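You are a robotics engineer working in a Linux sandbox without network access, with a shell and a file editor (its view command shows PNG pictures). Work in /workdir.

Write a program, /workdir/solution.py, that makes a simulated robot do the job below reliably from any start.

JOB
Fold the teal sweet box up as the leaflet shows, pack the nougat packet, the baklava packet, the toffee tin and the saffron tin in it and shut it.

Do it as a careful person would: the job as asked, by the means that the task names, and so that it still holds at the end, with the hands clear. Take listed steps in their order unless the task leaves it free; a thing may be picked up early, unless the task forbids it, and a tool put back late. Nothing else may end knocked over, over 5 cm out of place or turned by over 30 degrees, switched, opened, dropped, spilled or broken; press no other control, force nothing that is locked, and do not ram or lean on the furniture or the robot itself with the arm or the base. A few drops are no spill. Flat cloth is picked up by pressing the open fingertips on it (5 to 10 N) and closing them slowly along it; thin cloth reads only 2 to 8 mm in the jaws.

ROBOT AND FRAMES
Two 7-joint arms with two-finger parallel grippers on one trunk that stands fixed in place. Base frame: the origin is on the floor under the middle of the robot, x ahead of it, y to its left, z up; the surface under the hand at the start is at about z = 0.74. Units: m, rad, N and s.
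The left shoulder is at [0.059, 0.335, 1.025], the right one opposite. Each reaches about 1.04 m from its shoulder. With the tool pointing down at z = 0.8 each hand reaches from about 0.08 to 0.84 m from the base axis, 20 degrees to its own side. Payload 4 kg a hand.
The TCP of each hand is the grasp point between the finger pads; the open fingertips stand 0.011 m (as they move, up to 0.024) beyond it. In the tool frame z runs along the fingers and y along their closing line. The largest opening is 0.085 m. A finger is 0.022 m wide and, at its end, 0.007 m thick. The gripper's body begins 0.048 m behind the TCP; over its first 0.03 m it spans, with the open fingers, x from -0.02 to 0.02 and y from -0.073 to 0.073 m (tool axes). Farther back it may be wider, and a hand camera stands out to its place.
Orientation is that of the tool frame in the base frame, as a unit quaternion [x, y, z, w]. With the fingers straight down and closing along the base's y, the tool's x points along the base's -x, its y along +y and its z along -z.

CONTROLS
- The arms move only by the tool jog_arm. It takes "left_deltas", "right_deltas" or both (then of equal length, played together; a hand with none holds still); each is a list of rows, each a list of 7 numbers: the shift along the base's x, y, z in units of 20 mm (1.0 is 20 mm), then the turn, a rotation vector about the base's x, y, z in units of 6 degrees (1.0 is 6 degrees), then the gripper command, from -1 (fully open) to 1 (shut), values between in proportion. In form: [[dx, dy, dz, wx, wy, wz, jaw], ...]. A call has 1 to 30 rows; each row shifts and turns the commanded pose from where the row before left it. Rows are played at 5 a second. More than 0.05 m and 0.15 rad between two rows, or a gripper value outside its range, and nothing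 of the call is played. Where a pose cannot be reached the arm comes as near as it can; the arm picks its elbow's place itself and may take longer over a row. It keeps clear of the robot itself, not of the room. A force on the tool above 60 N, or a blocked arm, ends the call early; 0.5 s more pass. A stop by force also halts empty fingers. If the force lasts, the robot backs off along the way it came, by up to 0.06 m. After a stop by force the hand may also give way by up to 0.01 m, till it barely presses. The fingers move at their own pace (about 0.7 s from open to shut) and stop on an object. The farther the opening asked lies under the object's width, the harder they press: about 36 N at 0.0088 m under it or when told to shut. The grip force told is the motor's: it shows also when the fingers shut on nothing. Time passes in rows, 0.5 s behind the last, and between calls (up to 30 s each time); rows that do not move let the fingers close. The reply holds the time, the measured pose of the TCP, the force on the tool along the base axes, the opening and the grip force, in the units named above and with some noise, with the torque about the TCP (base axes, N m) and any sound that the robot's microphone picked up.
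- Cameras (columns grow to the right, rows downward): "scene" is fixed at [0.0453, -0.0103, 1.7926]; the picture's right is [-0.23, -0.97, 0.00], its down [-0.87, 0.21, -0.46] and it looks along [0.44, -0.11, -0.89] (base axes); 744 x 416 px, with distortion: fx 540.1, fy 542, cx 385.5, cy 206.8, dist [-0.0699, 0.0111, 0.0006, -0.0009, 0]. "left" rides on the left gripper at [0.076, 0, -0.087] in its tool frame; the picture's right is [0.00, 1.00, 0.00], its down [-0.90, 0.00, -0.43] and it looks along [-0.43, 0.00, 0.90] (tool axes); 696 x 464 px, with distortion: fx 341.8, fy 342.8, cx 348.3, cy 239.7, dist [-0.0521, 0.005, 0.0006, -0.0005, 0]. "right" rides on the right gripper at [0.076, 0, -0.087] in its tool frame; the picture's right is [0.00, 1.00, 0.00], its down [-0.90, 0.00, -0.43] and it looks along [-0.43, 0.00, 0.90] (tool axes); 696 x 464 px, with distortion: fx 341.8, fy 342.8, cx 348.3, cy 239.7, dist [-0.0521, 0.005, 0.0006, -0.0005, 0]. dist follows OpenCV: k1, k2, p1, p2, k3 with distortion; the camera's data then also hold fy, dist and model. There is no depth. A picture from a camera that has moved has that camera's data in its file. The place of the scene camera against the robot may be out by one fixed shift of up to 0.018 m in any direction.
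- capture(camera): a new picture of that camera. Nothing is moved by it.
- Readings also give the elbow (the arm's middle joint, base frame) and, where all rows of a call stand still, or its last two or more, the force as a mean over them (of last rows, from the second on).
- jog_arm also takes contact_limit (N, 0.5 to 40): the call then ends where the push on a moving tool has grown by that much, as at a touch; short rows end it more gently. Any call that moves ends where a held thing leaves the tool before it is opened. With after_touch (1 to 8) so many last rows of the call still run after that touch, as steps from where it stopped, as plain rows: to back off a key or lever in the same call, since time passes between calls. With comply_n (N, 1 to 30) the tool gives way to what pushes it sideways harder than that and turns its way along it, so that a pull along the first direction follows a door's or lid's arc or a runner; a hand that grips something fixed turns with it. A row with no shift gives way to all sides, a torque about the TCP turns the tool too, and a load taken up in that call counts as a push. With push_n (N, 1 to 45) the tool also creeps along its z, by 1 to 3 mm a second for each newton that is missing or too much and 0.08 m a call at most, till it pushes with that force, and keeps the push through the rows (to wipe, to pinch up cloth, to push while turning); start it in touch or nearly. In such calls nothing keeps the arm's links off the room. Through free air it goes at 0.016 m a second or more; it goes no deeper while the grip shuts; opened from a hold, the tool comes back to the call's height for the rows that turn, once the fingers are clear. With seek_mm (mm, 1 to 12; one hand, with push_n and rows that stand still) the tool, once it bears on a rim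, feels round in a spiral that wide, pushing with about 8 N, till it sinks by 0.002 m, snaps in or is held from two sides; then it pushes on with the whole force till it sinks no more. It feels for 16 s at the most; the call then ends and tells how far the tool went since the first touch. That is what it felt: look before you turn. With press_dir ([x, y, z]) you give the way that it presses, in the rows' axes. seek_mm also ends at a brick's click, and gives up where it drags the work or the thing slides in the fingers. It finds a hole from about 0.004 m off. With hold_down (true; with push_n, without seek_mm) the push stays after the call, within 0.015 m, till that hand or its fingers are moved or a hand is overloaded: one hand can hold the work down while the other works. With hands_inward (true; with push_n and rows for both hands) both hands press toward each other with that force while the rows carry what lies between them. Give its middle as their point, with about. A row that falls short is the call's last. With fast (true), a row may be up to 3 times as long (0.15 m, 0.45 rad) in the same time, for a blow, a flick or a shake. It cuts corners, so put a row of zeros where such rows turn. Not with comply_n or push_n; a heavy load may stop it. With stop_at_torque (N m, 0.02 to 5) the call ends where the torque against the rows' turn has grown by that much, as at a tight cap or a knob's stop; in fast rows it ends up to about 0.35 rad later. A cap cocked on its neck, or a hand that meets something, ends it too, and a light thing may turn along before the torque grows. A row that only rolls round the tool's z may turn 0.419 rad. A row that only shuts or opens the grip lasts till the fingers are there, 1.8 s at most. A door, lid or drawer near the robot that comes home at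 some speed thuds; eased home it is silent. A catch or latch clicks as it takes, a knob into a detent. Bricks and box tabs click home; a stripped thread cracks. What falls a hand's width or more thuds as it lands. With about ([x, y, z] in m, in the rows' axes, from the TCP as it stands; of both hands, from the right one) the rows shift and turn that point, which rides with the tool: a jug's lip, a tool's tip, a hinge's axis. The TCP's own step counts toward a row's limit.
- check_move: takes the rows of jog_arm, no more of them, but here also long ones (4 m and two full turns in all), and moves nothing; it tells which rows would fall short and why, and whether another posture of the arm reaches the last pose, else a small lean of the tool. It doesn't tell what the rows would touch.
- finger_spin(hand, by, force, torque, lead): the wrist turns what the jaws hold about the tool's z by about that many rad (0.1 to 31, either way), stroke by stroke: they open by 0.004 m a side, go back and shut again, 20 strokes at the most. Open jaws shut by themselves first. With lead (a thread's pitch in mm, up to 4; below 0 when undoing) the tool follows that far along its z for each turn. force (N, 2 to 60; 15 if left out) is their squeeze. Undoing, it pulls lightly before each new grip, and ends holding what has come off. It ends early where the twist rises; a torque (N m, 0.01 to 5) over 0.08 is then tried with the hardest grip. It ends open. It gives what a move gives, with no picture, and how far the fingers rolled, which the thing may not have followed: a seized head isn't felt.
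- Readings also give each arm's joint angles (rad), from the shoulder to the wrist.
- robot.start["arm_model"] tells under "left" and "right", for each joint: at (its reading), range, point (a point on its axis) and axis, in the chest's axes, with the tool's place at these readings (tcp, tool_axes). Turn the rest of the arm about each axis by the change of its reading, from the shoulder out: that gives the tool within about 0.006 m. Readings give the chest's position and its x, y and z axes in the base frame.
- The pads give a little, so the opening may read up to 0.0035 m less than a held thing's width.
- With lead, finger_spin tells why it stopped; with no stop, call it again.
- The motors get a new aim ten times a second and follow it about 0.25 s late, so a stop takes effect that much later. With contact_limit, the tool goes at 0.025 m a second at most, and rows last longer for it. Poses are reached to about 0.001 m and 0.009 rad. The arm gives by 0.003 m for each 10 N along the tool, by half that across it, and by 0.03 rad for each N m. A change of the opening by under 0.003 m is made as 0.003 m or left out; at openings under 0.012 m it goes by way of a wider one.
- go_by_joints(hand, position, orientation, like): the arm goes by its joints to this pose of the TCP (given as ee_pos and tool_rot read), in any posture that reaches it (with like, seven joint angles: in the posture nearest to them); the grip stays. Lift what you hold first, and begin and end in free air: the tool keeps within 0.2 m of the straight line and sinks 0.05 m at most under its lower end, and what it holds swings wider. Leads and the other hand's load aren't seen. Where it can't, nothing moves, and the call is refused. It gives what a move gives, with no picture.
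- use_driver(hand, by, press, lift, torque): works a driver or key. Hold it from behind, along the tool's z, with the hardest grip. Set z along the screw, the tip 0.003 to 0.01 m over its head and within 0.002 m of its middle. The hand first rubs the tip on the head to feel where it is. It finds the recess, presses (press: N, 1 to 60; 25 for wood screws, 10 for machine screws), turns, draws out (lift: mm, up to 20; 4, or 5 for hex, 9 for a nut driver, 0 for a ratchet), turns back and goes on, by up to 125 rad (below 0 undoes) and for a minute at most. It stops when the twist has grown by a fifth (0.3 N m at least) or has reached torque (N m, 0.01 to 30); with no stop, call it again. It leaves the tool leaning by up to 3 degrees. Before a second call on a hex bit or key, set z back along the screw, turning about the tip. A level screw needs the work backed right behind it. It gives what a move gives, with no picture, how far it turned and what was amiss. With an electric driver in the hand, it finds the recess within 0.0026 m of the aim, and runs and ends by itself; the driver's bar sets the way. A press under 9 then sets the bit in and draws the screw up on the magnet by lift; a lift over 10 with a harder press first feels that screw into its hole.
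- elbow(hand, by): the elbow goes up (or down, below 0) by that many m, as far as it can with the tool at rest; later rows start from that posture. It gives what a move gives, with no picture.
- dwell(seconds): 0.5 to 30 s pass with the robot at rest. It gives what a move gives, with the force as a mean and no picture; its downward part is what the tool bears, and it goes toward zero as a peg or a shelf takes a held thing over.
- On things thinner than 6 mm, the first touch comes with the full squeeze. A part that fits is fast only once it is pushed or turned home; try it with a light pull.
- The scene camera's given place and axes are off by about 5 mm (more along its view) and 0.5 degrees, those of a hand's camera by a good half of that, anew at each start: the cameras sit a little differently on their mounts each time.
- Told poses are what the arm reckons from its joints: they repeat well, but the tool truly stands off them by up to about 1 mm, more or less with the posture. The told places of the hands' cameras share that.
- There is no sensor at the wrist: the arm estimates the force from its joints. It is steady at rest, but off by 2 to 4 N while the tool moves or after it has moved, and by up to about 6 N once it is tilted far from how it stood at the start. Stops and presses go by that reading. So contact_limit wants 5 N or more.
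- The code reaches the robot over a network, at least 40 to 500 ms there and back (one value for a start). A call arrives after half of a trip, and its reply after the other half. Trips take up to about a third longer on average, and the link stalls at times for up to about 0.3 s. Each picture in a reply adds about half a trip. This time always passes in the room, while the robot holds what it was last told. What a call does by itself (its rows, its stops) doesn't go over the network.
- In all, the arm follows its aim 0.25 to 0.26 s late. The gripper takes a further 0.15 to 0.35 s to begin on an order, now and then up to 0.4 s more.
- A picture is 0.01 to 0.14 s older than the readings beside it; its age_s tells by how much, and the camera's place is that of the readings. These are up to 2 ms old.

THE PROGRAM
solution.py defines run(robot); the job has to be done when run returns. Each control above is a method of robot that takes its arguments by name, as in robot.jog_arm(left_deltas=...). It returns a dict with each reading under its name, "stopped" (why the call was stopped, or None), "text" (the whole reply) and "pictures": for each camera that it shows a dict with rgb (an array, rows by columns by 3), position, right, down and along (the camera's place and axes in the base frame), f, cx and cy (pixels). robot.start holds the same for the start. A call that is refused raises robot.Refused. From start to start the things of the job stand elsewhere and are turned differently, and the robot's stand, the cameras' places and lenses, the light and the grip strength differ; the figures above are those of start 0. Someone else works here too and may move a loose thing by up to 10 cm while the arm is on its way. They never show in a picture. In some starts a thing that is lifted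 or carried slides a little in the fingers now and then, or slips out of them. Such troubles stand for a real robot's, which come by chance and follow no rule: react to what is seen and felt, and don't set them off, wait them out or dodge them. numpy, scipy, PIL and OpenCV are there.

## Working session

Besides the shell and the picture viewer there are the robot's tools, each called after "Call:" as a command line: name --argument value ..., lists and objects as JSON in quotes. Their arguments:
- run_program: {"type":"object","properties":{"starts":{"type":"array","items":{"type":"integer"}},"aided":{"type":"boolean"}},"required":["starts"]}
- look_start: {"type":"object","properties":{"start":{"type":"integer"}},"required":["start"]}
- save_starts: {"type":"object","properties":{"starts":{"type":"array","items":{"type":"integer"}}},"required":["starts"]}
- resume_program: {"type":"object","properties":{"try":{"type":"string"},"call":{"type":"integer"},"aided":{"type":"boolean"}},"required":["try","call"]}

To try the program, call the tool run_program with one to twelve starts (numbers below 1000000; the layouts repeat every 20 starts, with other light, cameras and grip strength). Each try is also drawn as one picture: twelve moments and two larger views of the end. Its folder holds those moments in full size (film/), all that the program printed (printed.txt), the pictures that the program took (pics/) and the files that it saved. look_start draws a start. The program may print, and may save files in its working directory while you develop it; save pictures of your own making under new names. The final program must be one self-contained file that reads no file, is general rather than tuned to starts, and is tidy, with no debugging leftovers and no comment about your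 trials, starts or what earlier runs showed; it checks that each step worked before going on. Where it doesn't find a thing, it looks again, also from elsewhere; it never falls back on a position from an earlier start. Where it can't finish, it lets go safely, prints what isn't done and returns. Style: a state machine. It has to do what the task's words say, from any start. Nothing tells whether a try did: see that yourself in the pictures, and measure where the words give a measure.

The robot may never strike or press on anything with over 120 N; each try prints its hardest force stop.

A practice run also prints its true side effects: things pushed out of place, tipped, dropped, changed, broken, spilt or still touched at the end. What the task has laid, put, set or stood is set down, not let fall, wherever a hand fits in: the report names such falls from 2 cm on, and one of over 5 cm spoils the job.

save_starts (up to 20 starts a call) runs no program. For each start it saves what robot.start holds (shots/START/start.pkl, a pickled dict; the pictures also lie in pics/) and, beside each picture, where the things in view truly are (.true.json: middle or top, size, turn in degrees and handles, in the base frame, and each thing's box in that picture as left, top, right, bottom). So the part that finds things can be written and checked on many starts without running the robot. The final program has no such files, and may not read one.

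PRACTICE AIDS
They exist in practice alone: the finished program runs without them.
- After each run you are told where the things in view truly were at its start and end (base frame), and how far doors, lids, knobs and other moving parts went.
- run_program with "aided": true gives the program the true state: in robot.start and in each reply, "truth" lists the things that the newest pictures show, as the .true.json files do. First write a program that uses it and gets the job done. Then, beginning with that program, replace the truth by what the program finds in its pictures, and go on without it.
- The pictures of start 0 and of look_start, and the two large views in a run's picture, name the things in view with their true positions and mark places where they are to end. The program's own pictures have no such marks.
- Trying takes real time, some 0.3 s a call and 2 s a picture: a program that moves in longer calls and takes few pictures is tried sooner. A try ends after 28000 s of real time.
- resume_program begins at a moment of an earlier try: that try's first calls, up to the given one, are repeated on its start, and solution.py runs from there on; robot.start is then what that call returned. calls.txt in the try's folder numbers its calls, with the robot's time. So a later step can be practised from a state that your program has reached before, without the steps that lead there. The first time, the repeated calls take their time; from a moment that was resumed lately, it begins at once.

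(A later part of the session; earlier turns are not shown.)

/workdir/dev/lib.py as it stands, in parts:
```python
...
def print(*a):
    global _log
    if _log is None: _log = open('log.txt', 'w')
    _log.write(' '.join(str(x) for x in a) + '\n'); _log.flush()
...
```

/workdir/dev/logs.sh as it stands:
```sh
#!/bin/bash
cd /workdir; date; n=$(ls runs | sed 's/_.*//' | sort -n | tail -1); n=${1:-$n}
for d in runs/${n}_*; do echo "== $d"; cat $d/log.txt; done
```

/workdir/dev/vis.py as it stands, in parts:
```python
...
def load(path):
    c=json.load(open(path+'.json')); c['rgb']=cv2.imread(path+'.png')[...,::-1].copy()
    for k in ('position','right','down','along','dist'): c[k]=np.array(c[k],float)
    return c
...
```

Call:
resume_program --try "021_start2" --call 91 --aided true

```text
start 2: the program crashed; ended at 213 s after 4 calls; force stops 0; side effects: sweet box is still touched; sweet box right dust is still touched; picture: runs/026_start2/film.png
truly, at the start (base frame, m): teal sweet box middle [0.506, 0.046, 0.745], turned -179.0 degrees; nougat packet middle [0.618, 0.392, 0.752], turned 2.0 degrees; teal sweet box inside top [0.506, 0.045, 0.747], turned -179.0 degrees; baklava packet middle [0.38, -0.351, 0.754], turned 83.0 degrees; toffee tin middle [0.375, 0.328, 0.753], turned -130.0 degrees; saffron tin middle [0.642, -0.374, 0.753], turned 72.0 degrees; teal sweet box wall top middle [0.503, 0.19, 0.745], turned to -0.0 degrees (shut 90.0, open 0.0); teal sweet box inner wall middle [0.503, 0.217, 0.745], turned to 0.0 degrees (shut 90.0, open 0.0); teal sweet box front wall middle [0.504, 0.162, 0.745], turned to -0.0 degrees (shut 90.0, open 0.0); teal sweet box lid middle [0.511, -0.18, 0.745], turned to 0.0 degrees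 (shut 90.0, open 0.0); teal sweet box left front ear middle [0.624, 0.166, 0.745], turned to -0.0 degrees (shut 90.0, open 0.0); teal sweet box right front ear middle [0.383, 0.161, 0.745], turned to -0.0 degrees (shut 90.0, open 0.0); teal sweet box lid flap middle [0.513, -0.286, 0.745], turned to 0.0 degrees (shut 90.0, open 0.0); teal sweet box right lid wing middle [0.4, -0.185, 0.745], turned to 0.0 degrees (shut 90.0, open 0.0); teal sweet box left lid wing middle [0.621, -0.181, 0.745], turned to 0.0 degrees (shut 90.0, open 0.0); teal sweet box back wall middle [0.508, -0.069, 0.745], turned to -0.0 degrees (shut 90.0, open 0.0)
truly, at the end (base frame, m): teal sweet box middle [0.514, 0.048, 0.745], turned -179.0 degrees; nougat packet middle [0.618, 0.393, 0.752], turned 1.0 degrees; baklava packet middle [0.38, -0.351, 0.754], turned 83.0 degrees; toffee tin middle [0.376, 0.328, 0.753], turned -130.0 degrees; saffron tin middle [0.642, -0.373, 0.753], turned 72.0 degrees; teal sweet box inner wall middle [0.513, 0.132, 0.77], turned to 90.6 degrees (shut 90.0, open 0.0); teal sweet box front wall middle [0.513, 0.14, 0.77], turned to 89.4 degrees (shut 90.0, open 0.0); teal sweet box wall top middle [0.513, 0.136, 0.794], turned to 88.5 degrees (shut 90.0, open 0.0); teal sweet box right lid wing middle [0.424, -0.119, 0.863], turned to 90.1 degrees (shut 90.0, open 0.0); teal sweet box lid flap middle [0.517, -0.17, 0.927], turned to 91.8 degrees (shut 90.0, open 0.0); teal sweet box lid middle [0.516, -0.13, 0.849], turned to 1.3 degrees (shut 90.0, open 0.0); teal sweet box left side middle [0.611, 0.049, 0.77], turned to 89.1 degrees (shut 90.0, open 0.0); teal sweet box right side middle [0.417, 0.046, 0.77], turned to 89.1 degrees (shut 90.0, open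 0.0); grey work mat middle [0.507, -0.013, 0.742], turned -89.0 degrees; teal sweet box left back ear middle [0.585, -0.04, 0.77], turned to 89.9 degrees (shut 90.0, open 0.0); teal sweet box right back ear middle [0.445, -0.041, 0.77], turned to 90.1 degrees (shut 90.0, open 0.0)
truly, parts that move: teal sweet box wall top turns from 90 (shut) to 0 (open) degrees: -0 at the start, -0 to 88.5 on the way, 88.5 at the end; teal sweet box inner wall turns from 90 (shut) to 0 (open) degrees: 0 at the start, 0 to 90.6 on the way, 90.6 at the end; teal sweet box front wall turns from 90 (shut) to 0 (open) degrees: -0 at the start, -0 to 89.4 on the way, 89.4 at the end; teal sweet box lid turns from 90 (shut) to 0 (open) degrees: 0 at the start, 0 to 1.3 on the way, 1.3 at the end; teal sweet box left front ear turns from 90 (shut) to 0 (open) degrees: -0 at the start, -0 to -0 on the way, -0 at the end; teal sweet box right front ear turns from 90 (shut) to 0 (open) degrees: -0 at the start, -0 to -0 on the way, -0 at the end; teal sweet box lid flap turns from 90 (shut) to 0 (open) degrees: 0 at the start, 0 to 91.8 on the way, 91.8 at the end; teal sweet box right lid wing turns from 90 (shut) to 0 (open) degrees: 0 at the start, 0 to 91.5 on the way, 90.1 at the end
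Traceback (most recent call last):
  File "solution.py", line 359, in run
    raise_lid(A, hold)
    ~~~~~~~~~^^^^^^^^^
  File "solution.py", line 348, in raise_lid
    A.go(R, *[wing(a, p) for a, p in ((4, 1), (10, 3), (18, 4), (26, 4), (34, 3), (45, 2), (56, 1))], step=36); A.show(" lifted")
    ~~~~^^^^^^^^^^^^^^^^^^^^^^^^^^^^^^^^^^^^^^^^^^^^^^^^^^^^^^^^^^^^^^^^^^^^^^^^^^^^^^^^^^^^^^^^^^^^^^^^^^^^^^
  File "solution.py", line 100, in go
    def go(self, h, *way, **kw): return self.move(**{h: way}, **kw)
                                        ~~~~~~~~~^^^^^^^^^^^^^^^^^^
  File "solution.py", line 97, in move
    if short: self.show("SHORT"); print(*[self.last[h + "_joint angles"] for h in HANDS]); raise Short()
                                                                                           ^^^^^^^^^^^^^
<run_path>.Short
```

```bash
cd /workdir/dev; ./logs.sh
```

```text
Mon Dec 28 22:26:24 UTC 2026
== runs/026_start2
resumed t205 l 1,40,7 d0,0,0 F0,0,0 r -3,-336,70 d0,0,0 F0,1,-2 iw=91 fw=89 wt=88 lf=92 ls=89 rs=89 rlw=92 llw=90 lbe=90 rbe=90 
pinch wing t210 l 0,40,6 d8,-5,17 F5,-3,26 r -94,-257,17 d-2,0,0 F-1,-1,-1 g3.2 rlw=90 
   NOTE right hand out of reach, approached as far as the arm can: row 9 (row 9: the arm would meet the other arm; short by 0.016 m and 0.07 rad)
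SHORT t212 l 0,40,6 d7,-5,17 F5,-4,26 r -92,-186,139 d0,0,0 F-1,0,-5 g3.2  
[0.787, 0.988, 0.922, 1.782, -1.337, 1.194, -0.82] [1.307, 0.744, 1.011, 1.662, -0.288, 1.199, -1.824]
```

Call:
run_program --starts '[4,5,9,8]' --aided true

```text
start 4: the program ran to its end; ended at 118 s after 48 calls; force stops 0; side effects: sweet box front is still touched; sweet box inner is still touched; picture: runs/027_start4/film.png
truly, at the start (base frame, m): teal sweet box middle [0.447, 0.043, 0.745], turned 180.0 degrees; nougat packet middle [0.382, 0.391, 0.753], turned -159.0 degrees; teal sweet box inside top [0.447, 0.042, 0.747], turned 180.0 degrees; baklava packet middle [0.491, -0.435, 0.752], turned 58.0 degrees; toffee tin middle [0.503, 0.393, 0.752], turned -148.0 degrees; saffron tin middle [0.401, -0.362, 0.753], turned 63.0 degrees; teal sweet box lid middle [0.446, -0.183, 0.745], turned to 0.0 degrees (shut 90.0, open 0.0); teal sweet box left lid wing middle [0.557, -0.187, 0.745], turned to 0.0 degrees (shut 90.0, open 0.0); teal sweet box lid flap middle [0.446, -0.289, 0.745], turned to 0.0 degrees (shut 90.0, open 0.0); teal sweet box wall top middle [0.448, 0.186, 0.745], turned to -0.0 degrees (shut 90.0, open 0.0); teal sweet box inner wall middle [0.448, 0.213, 0.745], turned to 0.0 degrees (shut 90.0, open 0.0); teal sweet box front wall middle [0.448, 0.159, 0.745], turned to -0.0 degrees (shut 90.0, open 0.0); teal sweet box right front ear middle [0.327, 0.161, 0.745], turned to -0.0 degrees (shut 90.0, open 0.0); teal sweet box back wall middle [0.447, -0.073, 0.745], turned to -0.0 degrees (shut 90.0, open 0.0); teal sweet box right lid wing middle [0.335, -0.186, 0.745], turned to 0.0 degrees (shut 90.0, open 0.0); teal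 sweet box left back ear middle [0.567, -0.073, 0.745], turned to 0.0 degrees (shut 90.0, open 0.0)
truly, at the end (base frame, m): teal sweet box middle [0.454, 0.044, 0.746], turned 179.0 degrees; nougat packet middle [0.382, 0.391, 0.753], turned -159.0 degrees; teal sweet box inside top [0.454, 0.043, 0.747], turned 179.0 degrees; baklava packet middle [0.491, -0.435, 0.752], turned 58.0 degrees; toffee tin middle [0.503, 0.393, 0.752], turned -147.0 degrees; teal sweet box left front ear middle [0.523, 0.132, 0.77], turned to 89.6 degrees (shut 90.0, open 0.0); teal sweet box inner wall middle [0.455, 0.13, 0.771], turned to 99.8 degrees (shut 90.0, open 0.0); teal sweet box wall top middle [0.455, 0.133, 0.794], turned to 80.6 degrees (shut 90.0, open 0.0); teal sweet box front wall middle [0.455, 0.136, 0.77], turned to 89.6 degrees (shut 90.0, open 0.0); teal sweet box right front ear middle [0.388, 0.134, 0.77], turned to 89.6 degrees (shut 90.0, open 0.0); teal sweet box right side middle [0.357, 0.046, 0.77], turned to 88.7 degrees (shut 90.0, open 0.0); teal sweet box left side middle [0.551, 0.043, 0.77], turned to 88.7 degrees (shut 90.0, open 0.0); grey work mat middle [0.447, -0.016, 0.742], turned -90.0 degrees; teal sweet box right back ear middle [0.355, -0.069, 0.769], turned to -0.0 degrees (shut 90.0, open 0.0); teal sweet box back wall middle [0.452, -0.071, 0.746], turned to -0.0 degrees (shut 90.0, open 0.0); teal sweet box left back ear middle [0.549, -0.072, 0.769], turned to 0.1 degrees (shut 90.0, open 0.0)
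truly, parts that move: teal sweet box lid turns from 90 (shut) to 0 (open) degrees: 0 at the start, 0 to 0 on the way, 0 at the end; teal sweet box left lid wing turns from 90 (shut) to 0 (open) degrees: 0 at the start, 0 to 0 on the way, 0 at the end; teal sweet box lid flap turns from 90 (shut) to 0 (open) degrees: 0 at the start, 0 to 0 on the way, 0 at the end; teal sweet box wall top turns from 90 (shut) to 0 (open) degrees: -0 at the start, -0 to 115.1 on the way, 80.6 at the end; teal sweet box inner wall turns from 90 (shut) to 0 (open) degrees: 0 at the start, -1 to 109.6 on the way, 99.8 at the end; teal sweet box front wall turns from 90 (shut) to 0 (open) degrees: -0 at the start, -0 to 90.5 on the way, 89.6 at the end; teal sweet box right front ear turns from 90 (shut) to 0 (open) degrees: -0 at the start, -0 to 172 on the way, 89.6 at the end; teal sweet box back wall turns from 90 (shut) to 0 (open) degrees: -0 at the start, -0 to 0.2 on the way, -0 at the end

start 5: the program ran to its end; ended at 93 s after 38 calls; force stops 0; side effects: sweet box inner is still touched; picture: runs/027_start5/film.png
truly, at the start (base frame, m): teal sweet box middle [0.649, 0.129, 0.745], turned 177.0 degrees; nougat packet middle [0.604, 0.545, 0.75], turned 36.0 degrees; teal sweet box inside top [0.649, 0.128, 0.747], turned 177.0 degrees; baklava packet middle [0.61, -0.377, 0.75], turned 9.0 degrees; toffee tin middle [0.731, 0.431, 0.753], turned 42.0 degrees; saffron tin middle [0.658, -0.282, 0.753], turned -64.0 degrees; teal sweet box right front ear middle [0.534, 0.252, 0.745], turned to -0.0 degrees (shut 90.0, open 0.0); teal sweet box right side middle [0.528, 0.135, 0.745], turned to 0.0 degrees (shut 90.0, open 0.0); teal sweet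 box front wall middle [0.654, 0.245, 0.745], turned to -0.0 degrees (shut 90.0, open 0.0); teal sweet box wall top middle [0.655, 0.272, 0.745], turned to -0.0 degrees (shut 90.0, open 0.0); teal sweet box inner wall middle [0.656, 0.299, 0.745], turned to 0.0 degrees (shut 90.0, open 0.0); teal sweet box right lid wing middle [0.528, -0.095, 0.745], turned to 0.0 degrees (shut 90.0, open 0.0); teal sweet box right back ear middle [0.523, 0.019, 0.745], turned to 0.0 degrees (shut 90.0, open 0.0); grey work mat middle [0.646, 0.07, 0.742], turned -93.0 degrees; teal sweet box lid flap middle [0.634, -0.203, 0.745], turned to 0.0 degrees (shut 90.0, open 0.0); teal sweet box lid middle [0.639, -0.097, 0.745], turned to 0.0 degrees (shut 90.0, open 0.0)
truly, at the end (base frame, m): teal sweet box middle [0.692, 0.06, 0.745], turned 148.0 degrees; nougat packet middle [0.604, 0.545, 0.75], turned 36.0 degrees; teal sweet box inside top [0.691, 0.059, 0.747], turned 148.0 degrees; baklava packet middle [0.61, -0.377, 0.75], turned 9.0 degrees; saffron tin middle [0.658, -0.283, 0.753], turned -64.0 degrees; teal sweet box inner wall middle [0.741, 0.138, 0.784], turned to 6.5 degrees (shut 90.0, open 0.0); teal sweet box wall top middle [0.755, 0.161, 0.783], turned to 121.7 degrees (shut 90.0, open 0.0); teal sweet box front wall middle [0.749, 0.151, 0.764], turned to 50.7 degrees (shut 90.0, open 0.0); teal sweet box left front ear middle [0.807, 0.071, 0.778], turned to 128.5 degrees (shut 90.0, open 0.0); grey work mat middle [0.647, 0.069, 0.742], turned -93.0 degrees; teal sweet box back wall middle [0.631, -0.038, 0.745], turned to 0.0 degrees (shut 90.0, open 0.0); teal sweet box right front ear middle [0.654, 0.222, 0.757], turned to -0.5 degrees (shut 90.0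, open 0.0); teal sweet box left back ear middle [0.725, -0.096, 0.765], turned to 0.0 degrees (shut 90.0, open 0.0); teal sweet box left side middle [0.786, 0.002, 0.765], turned to 55.0 degrees (shut 90.0, open 0.0); teal sweet box right side middle [0.592, 0.122, 0.757], turned to 28.8 degrees (shut 90.0, open 0.0); teal sweet box right back ear middle [0.532, 0.024, 0.757], turned to 0.0 degrees (shut 90.0, open 0.0)
truly, parts that move: teal sweet box right front ear turns from 90 (shut) to 0 (open) degrees: -0 at the start, -1.3 to -0 on the way, -0.5 at the end; teal sweet box right side turns from 90 (shut) to 0 (open) degrees: 0 at the start, 0 to 123.2 on the way, 28.8 at the end; teal sweet box front wall turns from 90 (shut) to 0 (open) degrees: -0 at the start, -0 to 69.8 on the way, 50.7 at the end; teal sweet box wall top turns from 90 (shut) to 0 (open) degrees: -0 at the start, -0 to 121.7 on the way, 121.7 at the end; teal sweet box inner wall turns from 90 (shut) to 0 (open) degrees: 0 at the start, -4 to 14.6 on the way, 6.5 at the end; teal sweet box right lid wing turns from 90 (shut) to 0 (open) degrees: 0 at the start, 0 to 0.1 on the way, 0.1 at the end; teal sweet box right back ear turns from 90 (shut) to 0 (open) degrees: 0 at the start, 0 to 0 on the way, 0 at the end; teal sweet box lid flap turns from 90 (shut) to 0 (open) degrees: 0 at the start, 0 to 0 on the way, 0 at the end

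start 9: the program ran to its end; ended at 139 s after 53 calls; force stops 0; side effects: none; picture: runs/027_start9/film.png
truly, at the start (base frame, m): teal sweet box middle [0.493, 0.194, 0.745], turned -177.0 degrees; nougat packet middle [0.433, 0.478, 0.754], turned -38.0 degrees; teal sweet box inside top [0.494, 0.192, 0.747], turned -177.0 degrees; baklava packet middle [0.39, -0.247, 0.754], turned -143.0 degrees; toffee tin middle [0.608, 0.481, 0.753], turned 85.0 degrees; saffron tin middle [0.585, -0.336, 0.749], turned -106.0 degrees; teal sweet box right lid wing middle [0.394, -0.041, 0.745], turned to 0.0 degrees (shut 90.0, open 0.0); teal sweet box right back ear middle [0.379, 0.073, 0.745], turned to 0.0 degrees (shut 90.0, open 0.0); teal sweet box lid middle [0.504, -0.032, 0.745], turned to 0.0 degrees (shut 90.0, open 0.0); teal sweet box inner wall middle [0.485, 0.363, 0.745], turned to 0.0 degrees (shut 90.0, open 0.0); teal sweet box wall top middle [0.487, 0.337, 0.745], turned to -0.0 degrees (shut 90.0, open 0.0); teal sweet box back wall middle [0.499, 0.078, 0.745], turned to -0.0 degrees (shut 90.0, open 0.0); teal sweet box front wall middle [0.488, 0.309, 0.745], turned to -0.0 degrees (shut 90.0, open 0.0); teal sweet box lid flap middle [0.509, -0.138, 0.745], turned to 0.0 degrees (shut 90.0, open 0.0); teal sweet box right front ear middle [0.367, 0.305, 0.745], turned to -0.0 degrees (shut 90.0, open 0.0); grey work mat middle [0.496, 0.134, 0.742], turned -87.0 degrees
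truly, at the end (base frame, m): teal sweet box middle [0.501, 0.197, 0.745], turned -179.0 degrees; nougat packet middle [0.433, 0.478, 0.754], turned -38.0 degrees; teal sweet box inside top [0.501, 0.195, 0.747], turned -179.0 degrees; baklava packet middle [0.391, -0.247, 0.754], turned -143.0 degrees; toffee tin middle [0.608, 0.481, 0.753], turned 85.0 degrees; teal sweet box left front ear middle [0.567, 0.287, 0.77], turned to 89.6 degrees (shut 90.0, open 0.0); teal sweet box wall top middle [0.499, 0.286, 0.794], turned to 89.6 degrees (shut 90.0, open 0.0); teal sweet box right front ear middle [0.432, 0.284, 0.77], turned to 89.6 degrees (shut 90.0, open 0.0); teal sweet box inner wall middle [0.499, 0.282, 0.77], turned to 89.6 degrees (shut 90.0, open 0.0); teal sweet box front wall middle [0.499, 0.289, 0.77], turned to 89.4 degrees (shut 90.0, open 0.0); teal sweet box right side middle [0.404, 0.195, 0.77], turned to 89.4 degrees (shut 90.0, open 0.0); teal sweet box left side middle [0.598, 0.199, 0.77], turned to 89.4 degrees (shut 90.0, open 0.0); grey work mat middle [0.497, 0.134, 0.742], turned -87.0 degrees; teal sweet box right back ear middle [0.407, 0.08, 0.769], turned to 0.0 degrees (shut 90.0, open 0.0); teal sweet box left back ear middle [0.6, 0.084, 0.769], turned to 0.2 degrees (shut 90.0, open 0.0); teal sweet box back wall middle [0.503, 0.081, 0.746], turned to 0.0 degrees (shut 90.0, open 0.0)
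truly, parts that move: teal sweet box right lid wing turns from 90 (shut) to 0 (open) degrees: 0 at the start, 0 to 0 on the way, 0 at the end; teal sweet box right back ear turns from 90 (shut) to 0 (open) degrees: 0 at the start, 0 to 0 on the way, 0 at the end; teal sweet box lid turns from 90 (shut) to 0 (open) degrees: 0 at the start, 0 to 0 on the way, 0 at the end; teal sweet box inner wall turns from 90 (shut) to 0 (open) degrees: 0 at the start, 0 to 123 on the way, 89.6 at the end; teal sweet box wall top turns from 90 (shut) to 0 (open) degrees: -0 at the start, -0 to 90.8 on the way, 89.6 at the end; teal sweet box back wall turns from 90 (shut) to 0 (open) degrees: -0 at the start, -0 to 0.2 on the way, 0 at the end; teal sweet box front wall turns from 90 (shut) to 0 (open) degrees: -0 at the start, -0 to 92.3 on the way, 89.4 at the end; teal sweet box lid flap turns from 90 (shut) to 0 (open) degrees: 0 at the start, 0 to 0 on the way, 0 at the end

start 8: the program ran to its end; ended at 105 s after 48 calls; force stops 0; side effects: sweet box front is still touched; sweet box inner is still touched; picture: runs/027_start8/film.png
truly, at the start (base frame, m): teal sweet box middle [0.565, -0.034, 0.745], turned -180.0 degrees; nougat packet middle [0.458, 0.372, 0.75], turned -128.0 degrees; teal sweet box inside top [0.565, -0.035, 0.747], turned -180.0 degrees; baklava packet middle [0.681, -0.492, 0.753], turned -10.0 degrees; toffee tin middle [0.676, 0.264, 0.753], turned -12.0 degrees; saffron tin middle [0.577, -0.496, 0.752], turned 167.0 degrees; teal sweet box lid middle [0.566, -0.26, 0.745], turned to 0.0 degrees (shut 90.0, open 0.0); teal sweet box right lid wing middle [0.455, -0.264, 0.745], turned to 0.0 degrees (shut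 90.0, open 0.0); teal sweet box lid flap middle [0.566, -0.366, 0.745], turned to 0.0 degrees (shut 90.0, open 0.0); teal sweet box back wall middle [0.565, -0.15, 0.745], turned to -0.0 degrees (shut 90.0, open 0.0); teal sweet box right back ear middle [0.445, -0.149, 0.745], turned to 0.0 degrees (shut 90.0, open 0.0); teal sweet box left lid wing middle [0.676, -0.263, 0.745], turned to 0.0 degrees (shut 90.0, open 0.0); teal sweet box right front ear middle [0.444, 0.083, 0.745], turned to -0.0 degrees (shut 90.0, open 0.0); grey work mat middle [0.565, -0.093, 0.742], turned -90.0 degrees; teal sweet box inner wall middle [0.564, 0.136, 0.745], turned to 0.0 degrees (shut 90.0, open 0.0); teal sweet box wall top middle [0.564, 0.109, 0.745], turned to -0.0 degrees (shut 90.0, open 0.0)
truly, at the end (base frame, m): teal sweet box middle [0.568, -0.033, 0.746], turned 180.0 degrees; nougat packet middle [0.458, 0.372, 0.75], turned -128.0 degrees; teal sweet box inside top [0.568, -0.034, 0.747], turned 180.0 degrees; baklava packet middle [0.681, -0.493, 0.753], turned -10.0 degrees; toffee tin middle [0.676, 0.264, 0.753], turned -12.0 degrees; saffron tin middle [0.577, -0.497, 0.752], turned 167.0 degrees; teal sweet box left front ear middle [0.636, 0.056, 0.77], turned to 89.6 degrees (shut 90.0, open 0.0); teal sweet box wall top middle [0.568, 0.056, 0.794], turned to 77.0 degrees (shut 90.0, open 0.0); teal sweet box inner wall middle [0.568, 0.053, 0.771], turned to 103.4 degrees (shut 90.0, open 0.0); teal sweet box front wall middle [0.568, 0.059, 0.77], turned to 89.7 degrees (shut 90.0, open 0.0); teal sweet box right front ear middle [0.5, 0.056, 0.77], turned to 89.6 degrees (shut 90.0, open 0.0); teal sweet box left side middle [0.665, -0.033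, 0.77], turned to 88.6 degrees (shut 90.0, open 0.0); teal sweet box right side middle [0.471, -0.033, 0.77], turned to 88.6 degrees (shut 90.0, open 0.0); grey work mat middle [0.565, -0.094, 0.742], turned -90.0 degrees; teal sweet box left back ear middle [0.665, -0.148, 0.77], turned to 0.1 degrees (shut 90.0, open 0.0); teal sweet box right back ear middle [0.471, -0.148, 0.77], turned to 0.0 degrees (shut 90.0, open 0.0)
truly, parts that move: teal sweet box lid turns from 90 (shut) to 0 (open) degrees: 0 at the start, 0 to 0 on the way, 0 at the end; teal sweet box right lid wing turns from 90 (shut) to 0 (open) degrees: 0 at the start, 0 to 0 on the way, 0 at the end; teal sweet box lid flap turns from 90 (shut) to 0 (open) degrees: 0 at the start, 0 to 0 on the way, 0 at the end; teal sweet box back wall turns from 90 (shut) to 0 (open) degrees: -0 at the start, -0.1 to 0.2 on the way, 0.1 at the end; teal sweet box right back ear turns from 90 (shut) to 0 (open) degrees: 0 at the start, 0 to 0 on the way, 0 at the end; teal sweet box left lid wing turns from 90 (shut) to 0 (open) degrees: 0 at the start, 0 to 0 on the way, 0 at the end; teal sweet box right front ear turns from 90 (shut) to 0 (open) degrees: -0 at the start, -0 to 172 on the way, 89.6 at the end; teal sweet box inner wall turns from 90 (shut) to 0 (open) degrees: 0 at the start, 0 to 110.6 on the way, 103.4 at the end
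```

```bash
cd /workdir/dev; ./logs.sh | grep -v "^side\|^ over.*[rl]s=1\|^front\|^ out\|^ fork\|^ pinch\|^ rest\|^ let go\|^ pull" | cut -c1-200
```

```text
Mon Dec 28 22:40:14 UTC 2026
== runs/027_start4
ear11 t43 l 90,46,6 d-5,0,-4 F-9,3,-3 ls=35 lfe=172 
ear-11 t52 l -91,46,11 d3,-1,1 F3,5,2 rfe=172 ls=50 rs=41 lfe=90 
 over t68 l -9,126,25 d1,2,1 F-1,6,3 wt=115 iw=13 fw=8 
pinch -1 -20.0 t87 l 35,166,32 d0,0,0 F-3,1,2 r -95,-20,19 d3,1,6 F1,-1,10 g2.7 rs=89 box2,-1,0,0
 raise t89 l 36,88,62 d1,0,0 F-2,2,2 r -95,-20,19 d3,1,6 F1,-2,10 g2.7 wt=69 iw=6 fw=70 ls=53 lfe=100 box2,-1,0,0
 hook t91 l 36,53,60 d1,0,1 F-1,1,4 r -95,-20,19 d3,1,6 F1,-1,10 g2.7 wt=72 fw=89 ls=63 lfe=135 box2,-1,0,0
near free t93 l 36,53,60 d1,0,1 F-1,1,4  box2,-1,0,0
pinch 1 -20.0 t98 l 36,53,60 d1,0,1 F-1,1,3 r 98,-55,19 d1,0,1 F2,0,2 g3.2 wt=74 fw=87 ls=90 lfe=90 box2,-1,0,0
 down t99 l 36,49,41 d1,0,1 F-2,1,4 r 97,-55,19 d1,0,1 F2,-1,2 g3.2 wt=96 iw=13 fw=90 rfe=93 rs=90 box2,-1,0,0
far free t102 l 36,48,40 d1,-1,0 F0,2,4  box2,-1,0,0
take over t106 l 34,49,41 d1,-1,1 F-2,0,5 r -51,46,39 d1,-1,1 F0,-2,-1  
touch t108 l 54,71,38 d0,0,0 F-1,1,1 g54.0 r -51,46,39 d1,-1,1 F-1,-2,1 iw=12 rfe=90 
both t110 l 55,73,22 d1,0,0 F-2,1,2 g42.0 r -51,53,18 d1,-1,3 F-1,-4,6 wt=98 iw=45 
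held t112 l 56,81,14 d1,1,4 F-2,1,9 g27.5 r -38,4,6 d3,2,10 F-1,-2,15 wt=93 iw=66 
 shut t113 l 56,88,14 d1,1,1 F0,3,4 g12.8 wt=70 iw=110 
 lean t115 l 56,84,14 d1,-2,0 F-1,-5,-1 g17.6  
   NOTE heard: click, click
 square t116 l 56,88,14 d1,0,0 F0,0,2 g9.7 wt=81 iw=100 
   NOTE right hand out of reach, approached as far as the arm can: row 5 (row 5: the arm would meet the other arm; short by 0.021 m and 0.087 rad)
SHORT t118 l 55,88,14 d0,0,0 F-2,-1,4 g9.7 r -43,40,70 d0,0,0 F-1,-2,0  
[0.834, 1.042, 0.918, 1.449, -0.824, 1.299, 0.255] [0.86, 0.649, 0.22, 1.756, -0.679, 0.642, -1.754]
gave up
== runs/027_start5
ear11 t36 l 93,45,11 d-1,-1,1 F-6,1,4 ls=36 lfe=172 
ear-11 t45 l -94,46,11 d0,0,1 F-1,1,1 rs=8 ls=51 lfe=90 box25,-32,-18,0
 over t60 l -11,127,26 d-1,3,2 F-1,3,2 wt=115 iw=9 
pinch -1 -20.0 t77 l 35,166,32 d0,0,0 F-1,0,1 r -99,-21,11 d0,1,1 F1,1,2 rs=10 box24,-8,-4,0
 raise t79 l 35,89,62 d0,1,0 F0,2,1 r -99,-22,11 d0,0,0 F1,-1,0 fw=53 wt=68 box22,-23,-8,0
 hook t81 l 35,55,61 d0,2,2 F0,2,4 r -99,-22,11 d0,0,1 F2,-1,0 fw=68 wt=84 iw=3 ls=56 lfe=111 box23,-27,-10,0
near free t83 l 35,55,61 d0,2,2 F0,2,4 rs=29 box23,-27,-10,0
pinch 1 -20.0 t87 l 35,54,60 d0,1,1 F-1,2,3 r 97,-55,18 d0,0,0 F0,0,-1 fw=65 wt=87 ls=46 lfe=117 box22,-29,-10,0
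 down t89 l 35,51,44 d0,2,4 F-1,3,5 r 97,-55,18 d0,0,0 F1,0,-1 wt=117 iw=7 ls=55 lfe=140 box22,-29,-10,0
far free t91 l 35,50,43 d0,1,3 F-1,2,5  box22,-29,-10,0
   NOTE left hand out of reach, approached as far as the arm can: row 2 (row 2: joint 4 at its end (1 is at the shoulder); short by 0.002 m and 0.052 rad)
SHORT t92 l -1,79,42 d0,0,0 F1,2,3 r 27,-56,95 d0,0,0 F0,-1,0 g7.3 fw=51 wt=122 lfe=128 
[0.148, 1.445, 0.209, 0.04, -0.525, 1.763, 0.199] [0.59, 0.955, 0.522, 1.08, -0.803, 1.068, -1.908]
gave up
== runs/027_start8
ear11 t34 l 90,47,7 d-5,1,-3 F-6,3,-3 ls=33 lfe=172 
ear-11 t42 l -92,47,13 d2,0,3 F5,0,2 rfe=172 ls=49 rs=43 lfe=88 
 over t57 l -9,125,27 d1,1,3 F0,4,3 iw=18 wt=109 
pinch -1 -20.0 t73 l 35,166,33 d0,0,1 F2,0,0 r -95,-20,23 d3,1,10 F-1,2,19 g2.9 rs=90 box2,0,0,0
 raise t75 l 35,88,64 d0,0,2 F1,3,1 r -95,-20,23 d3,1,10 F-1,2,18 g2.9 iw=8 wt=68 ls=52 fw=68 lfe=100 box2,0,0,0
 hook t76 l 36,54,61 d1,1,2 F1,1,4 r -95,-20,23 d3,1,10 F-1,2,19 g2.9 iw=10 wt=72 ls=60 fw=86 lfe=132 box2,0,0,0
near free t79 l 36,54,61 d1,1,2 F1,1,4 rs=86 box2,0,0,0
pinch 1 -20.0 t83 l 36,54,60 d1,1,1 F-1,1,2 r 97,-55,18 d1,0,0 F1,2,1 g3.2 wt=74 ls=90 fw=84 lfe=89 
 down t84 l 36,49,42 d1,0,2 F0,-1,4 r 97,-55,18 d1,0,0 F1,1,1 g3.2 rfe=94 iw=15 wt=92 rs=90 fw=89 
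far free t86 l 36,49,42 d1,0,2 F0,-1,3  
take over t88 l 34,49,42 d0,0,2 F0,0,2 r -52,48,38 d0,1,0 F-1,3,1 iw=17 
touch t91 l 55,71,38 d1,0,1 F1,0,1 g54.7 r -52,47,39 d0,0,1 F-2,2,3  
both t92 l 55,73,23 d0,0,1 F0,0,0 g41.9 r -51,52,17 d1,-2,2 F-1,-1,5 rfe=90 iw=45 wt=98 
held t94 l 57,81,18 d2,1,7 F-2,1,8 g30.4 r -40,6,6 d3,4,11 F-2,4,16 iw=55 
 shut t95 l 56,83,17 d1,-3,5 F3,-5,3 g23.7 rfe=92 iw=77 wt=84 fw=91 lfe=92 
 lean t97 l 56,84,17 d1,-2,3 F4,-5,0 g17.3 rfe=90 iw=98 wt=71 fw=89 lfe=90 
 square t98 l 56,85,18 d1,-3,5 F2,-3,2 g14.4 wt=73 
 shut t100 l 56,89,18 d1,2,6 F-4,4,8 g12.2 iw=111 wt=70 
 lean t102 l 56,84,17 d1,-2,2 F4,-6,2 g17.3 iw=108 
 square t104 l 56,87,16 d1,-1,3 F3,-2,2 g9.6 iw=104 wt=77 
   NOTE right hand out of reach, approached as far as the arm can: row 6 (row 6: the arm would meet the other arm; short by 0.006 m and 0.017 rad)
SHORT t105 l 55,88,16 d0,0,3 F-1,0,5 g9.6 r -51,81,72 d0,0,0 F0,2,1  
[0.62, 1.236, 0.744, 0.726, -0.742, 1.555, -0.136] [0.915, 0.724, 0.436, 1.614, -0.621, 0.668, -1.724]
gave up
== runs/027_start9
ear11 t45 l 93,47,11 d-1,0,1 F-5,2,1 ls=37 lfe=172 
ear-11 t55 l -91,49,11 d3,2,1 F5,1,0 rfe=172 ls=51 rs=44 lfe=91 
 over t73 l -9,127,26 d1,3,2 F2,4,3 iw=80 wt=53 
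pinch -1 -20.0 t93 l 35,167,32 d0,1,0 F0,0,-2 r -97,-20,24 d1,2,13 F-3,0,17 g2.8 rs=90 
 raise t96 l 35,89,63 d0,1,1 F0,2,0 r -97,-20,24 d1,2,13 F-2,0,16 g2.8 iw=36 wt=28 fw=80 ls=53 lfe=99 
 hook t98 l 36,56,62 d1,3,3 F0,4,5 r -97,-20,24 d1,2,13 F-2,-1,17 g2.8 iw=42 wt=36 fw=91 rfe=110 ls=60 lfe=127 
near free t100 l 36,56,62 d1,3,3 F-1,3,5  
pinch 1 -20.0 t105 l 36,55,60 d1,2,1 F1,1,2 r 96,-56,19 d0,-1,1 F4,1,2 g2.8 iw=49 wt=34 rfe=104 ls=90 rs=78 lfe=101 
 down t106 l 36,53,52 d1,4,12 F-6,7,25 r 97,-56,19 d0,-1,1 F5,1,1 g2.8 iw=59 wt=36 rfe=107 rs=82 lfe=146 
far free t110 l 37,52,48 d2,3,8 F-2,4,16 iw=66 wt=38 rfe=105 rs=85 lfe=114 
take over t112 l 37,52,47 d2,2,7 F1,3,12 r -53,49,42 d-1,2,4 F-2,-1,6 iw=73 wt=36 ls=88 lfe=108 
touch t115 l 55,73,37 d0,2,-1 F1,0,0 g55.3 r -53,48,41 d-1,1,3 F-1,1,5 wt=39 
both t116 l 54,74,22 d0,1,0 F1,0,-1 g42.3 r -52,54,22 d0,0,7 F-2,-5,12 iw=93 wt=50 rfe=92 ls=86 lfe=92 
held t118 l 57,81,17 d2,1,6 F-3,2,11 g32.5 r -41,6,7 d1,6,13 F0,4,15 iw=109 wt=43 box1,2,0,0
 shut t120 l 57,90,15 d2,4,3 F1,6,4 g14.0 iw=123 wt=54 ls=88 rs=88 
 lean t122 l 57,86,16 d2,0,2 F-1,-3,2 g16.4 iw=121 wt=47 
 square t124 l 57,89,15 d2,1,2 F4,0,2 g9.1 wt=58 
press 30 t130 l 56,87,12 d1,-1,-1 F2,-1,-1 g13.6 r -54,85,51 d4,6,22 F1,2,23 iw=104 wt=70 
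   NOTE heard: click, click
press 42 t136 l 56,90,13 d1,2,-1 F1,0,0 g13.3 r -54,83,49 d6,8,30 F2,0,31 iw=91 wt=90 
locked t139 l 56,90,85 d1,2,0 F1,-1,-1 g25.9 r -53,85,89 d-1,-1,1 F0,0,-2  
```

```bash
cd /workdir/dev; head -9 ../runs/027_start5/log.txt | cut -c1-200; python3 - <<'E'
import pickle, numpy as np
s=pickle.load(open('/workdir/shots/0/start.pkl','rb'))
m=s['arm_model']['left']
print(m if not isinstance(m,dict) else {k:(v if k!='joints' else None) for k,v in m.items()})
for j in m['joints']: print(j)
E
```

```text
side-1 z0 -0.6 give 9.3 t14 l -149,19,25 d-9,0,-3 F-12,2,0 r 39,-12,7 d11,5,25 F7,3,20 rs=31 
 over t17 l -89,18,24 d-5,0,-1 F-8,1,0 rs=123 box5,-1,0,0
side1 z0 -0.5 give 8.3 t25 l 146,20,31 d8,2,9 F14,2,4 r -46,-12,7 d0,6,22 F-10,-4,25 rs=61 ls=38 
 over t28 l 85,19,30 d2,1,4 F4,1,2 ls=131 
ear11 t36 l 93,45,11 d-1,-1,1 F-6,1,4 ls=36 lfe=172 
ear-11 t45 l -94,46,11 d0,0,1 F-1,1,1 rs=8 ls=51 lfe=90 box25,-32,-18,0
front z0 -0.6 give 10.1 t56 l -12,181,43 d0,10,3 F1,8,4 r -25,17,7 d-7,13,23 F-10,4,21 rs=30 fw=7 wt=25 iw=15 
 out t58 l -10,206,8 d0,0,1 F0,1,1 fw=0 wt=16 iw=-1 
 over t60 l -11,127,26 d-1,3,2 F-1,3,2 wt=115 iw=9 
{'at': [-0.16301, 0.48817, -0.66759, 1.51495, 0.31398, 1.24407, 2.59094], 'range': [[-3.05433, 3.05433], [-2.19911, 2.19911], [-3.05433, 3.05433], [0.03491, 2.53073], [-3.05433, 3.05433], [-2.04204, 2.04204], [-3.05433, 3.05433]], 'point': [[0.06, 0.33, -0.1284], [0.0591, 0.3353, 0.0], [0.1555, 0.3576, 0.1858], [0.2502, 0.3681, 0.3735], [0.4163, 0.2598, 0.3089], [0.502, 0.2074, 0.2752], [0.5024, 0.2074, 0.1077]], 'axis': [[0.0, 0.0, -1.0], [-0.1623, 0.9867, 0.0], [0.4628, 0.0761, 0.8832], [0.412, 0.8637, -0.2904], [0.8095, -0.4932, -0.3186], [0.5211, 0.8535, 0.0025], [0.0034, 0.0008, -1.0]], 'slides': [False, False, False, False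, False, False, False], 'tcp': [0.5029, 0.2075, -0.0343], 'tool_axes': [[-1.0, -0.0026, -0.0034], [-0.0026, 1.0, 0.0008], [0.0034, 0.0008, -1.0]]}Traceback (most recent call last):
  File "<stdin>", line 5, in <module>
KeyError: 'joints'
```

```bash
cd /workdir/dev; cat > kin.py <<'E'
import pickle, numpy as np
from scipy.spatial.transform import Rotation as Rot
np.set_printoptions(suppress=True, precision=2, linewidth=200)
S=pickle.load(open('/workdir/shots/0/start.pkl','rb'))
def fk(h,q):
    m=S['arm_model'][h]; M=np.eye(3); t=np.zeros(3); pts=[]
    for p,a,q0,qq in zip(m['point'],m['axis'],m['at'],q):
        p=np.array(p); pts.append(M@p+t); Rj=Rot.from_rotvec(np.array(a)*(qq-q0)).as_matrix()
        t=t+M@(p-Rj@p); M=M@Rj
    pts.append(M@np.array(m['tcp'])+t)
    return (np.array(pts)+[0,0,1.025])*1000, M@np.array(m['tool_axes']).T
def links(h,q):
    P,T=fk(h,q)
    return dict(upper=(P[1],P[3]),fore=(P[3],P[5]),wrist=(P[5],P[6]),grip=(P[6],P[7]-T[:,2]*60),cam=(P[7]+T@[76,0,-87],)*2)
def dist(a,b):
    s=np.linspace(0,1,30)[:,None]; A=a[0]+s*(a[1]-a[0]); B=b[0]+s*(b[1]-b[0])
    return np.linalg.norm(A[:,None]-B[None],axis=2).min()
def near(ql,qr,n=3):
    a,b=links('left',ql),links('right',qr)
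    return sorted((round(dist(a[i],b[j])),i,j) for i in a for j in b)[:n]
def swivel(h,q):
    P,_=fk(h,q); d=P[5]-P[1]; d/=np.linalg.norm(d); up=np.array([0,0,1.])-d*d[2]; up/=np.linalg.norm(up)
    out=np.cross(up,d)*(1 if h=='left' else -1); e=P[3]-P[1]
    return np.degrees(np.arctan2(e@out,e@up))
if __name__=='__main__':
    import sys
    for r in sys.argv[1:]:
        rows=[eval(l) for l in open(f'/workdir/runs/{r}/joints.txt')]
        print(r,' '.join(f"{x[0]:.0f}:{swivel('left',x[1][0]):.0f}/{swivel('right',x[2][0]):.0f}/{near(x[1][0],x[2][0])[0][0]}" for x in rows[::2]))
        print('  last',near(rows[-1][1][0],rows[-1][2][0]))
E
python3 kin.py 027_start4 027_start8 027_start9 026_start2 025_start4 025_start5 025_start8
```

```text
027_start4 4:-23/-67/224 10:-31/-5/159 15:-32/-3/127 18:-30/-4/140 24:-34/-3/92 29:-42/-4/181 35:-40/-4/137 43:-36/-4/160 52:-18/-4/75 57:-30/-5/249 64:-48/-4/199 68:-32/-4/197 74:-33/-4/215 79:-41/-4/192 82:-33/-8/249 87:-33/-1/295 91:-34/-1/193 96:-34/-11/182 99:-35/-10/171 106:-35/-5/132 110:-44/-3/125 113:-46/-1/151 116:-43/-1/155
  last [(122, 'fore', 'fore'), (122, 'fore', 'wrist'), (135, 'upper', 'fore')]
027_start8 4:-32/-62/206 9:-35/-8/146 14:-36/-6/120 19:-44/-6/212 24:-45/-5/195 29:-38/-5/267 36:-33/-5/241 45:-23/-5/216 49:-41/-3/226 54:-24/-3/275 59:-24/-3/216 64:-41/-3/145 68:-23/-8/245 71:-26/-6/303 75:-26/-7/229 79:-31/-9/201 83:-31/-15/179 86:-31/-16/185 91:-39/-7/148 94:-41/-3/157 97:-33/-3/178 100:-41/-3/162 104:-39/-3/168
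  last [(112, 'fore', 'wrist'), (116, 'fore', 'fore'), (147, 'upper', 'fore')]
027_start9 5:8/-68/295 11:11/-11/146 16:13/-8/118 19:10/-9/130 26:15/-9/88 31:22/-5/227 38:19/-5/161 45:11/-5/179 55:42/-5/75 61:33/-11/251 68:13/-9/203 73:36/-8/200 80:33/-8/220 85:17/-8/195 89:35/-14/252 93:35/-11/297 98:24/-10/196 102:24/-16/186 106:24/-17/177 112:29/-17/137 116:19/-16/148 120:16/-5/169 124:19/-5/175 130:19/-29/149 136:19/-29/150 139:19/-30/143
  last [(143, 'grip', 'grip'), (172, 'wrist', 'grip'), (174, 'grip', 'wrist')]
026_start2 210:-41/-13/362
  last [(116, 'fore', 'fore'), (116, 'upper', 'fore'), (148, 'fore', 'wrist')]
025_start4 4:-23/-67/223 10:-31/-5/158 16:-32/-3/128 18:-30/-4/139 25:-33/-3/93 29:-43/-3/184 36:-40/-4/137 43:-34/-3/161 52:-20/-3/94 56:-29/-5/249 62:-47/-4/201 67:-31/-4/197 73:-31/-4/218 77:-39/-4/191 80:-31/-8/244 85:-31/-1/288 89:-33/-1/185 94:-33/-12/183 98:-33/-11/177 103:-35/-15/176 113:-34/-6/112 116:-33/-6/96 120:-33/-6/59
  last [(59, 'upper', 'fore'), (103, 'fore', 'fore'), (110, 'upper', 'wrist')]
025_start5 5:-20/-67/295 10:-18/-18/144 15:-19/-17/117 17:-18/-17/128 24:-21/-17/86 29:-26/-12/194 36:-24/-13/145 43:-20/-12/173 51:1/-12/101 57:-6/-17/248 63:-23/-15/203 67:-7/-15/197 72:-7/-15/216 78:-18/-15/193 81:-8/-18/247 85:-8/-16/288 89:-12/-16/183 94:-12/-12/204 97:-13/-15/191 101:-14/-26/229 107:-14/40/114
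  last [(114, 'fore', 'fore'), (114, 'fore', 'wrist'), (117, 'upper', 'fore')]
025_start8 5:-32/-62/206 9:-35/-8/146 14:-35/-6/121 19:-44/-6/213 24:-45/-6/193 29:-38/-5/265 36:-33/-5/248 44:-22/-5/220 49:-41/-3/226 55:-24/-3/278 60:-25/-3/216 64:-42/-3/145 68:-23/-8/245 71:-24/-6/295 75:-24/-7/220 79:-30/-9/190 83:-30/-15/184 86:-30/-16/184 92:-31/61/227
  last [(118, 'fore', 'fore'), (118, 'fore', 'wrist'), (133, 'grip', 'grip')]
```

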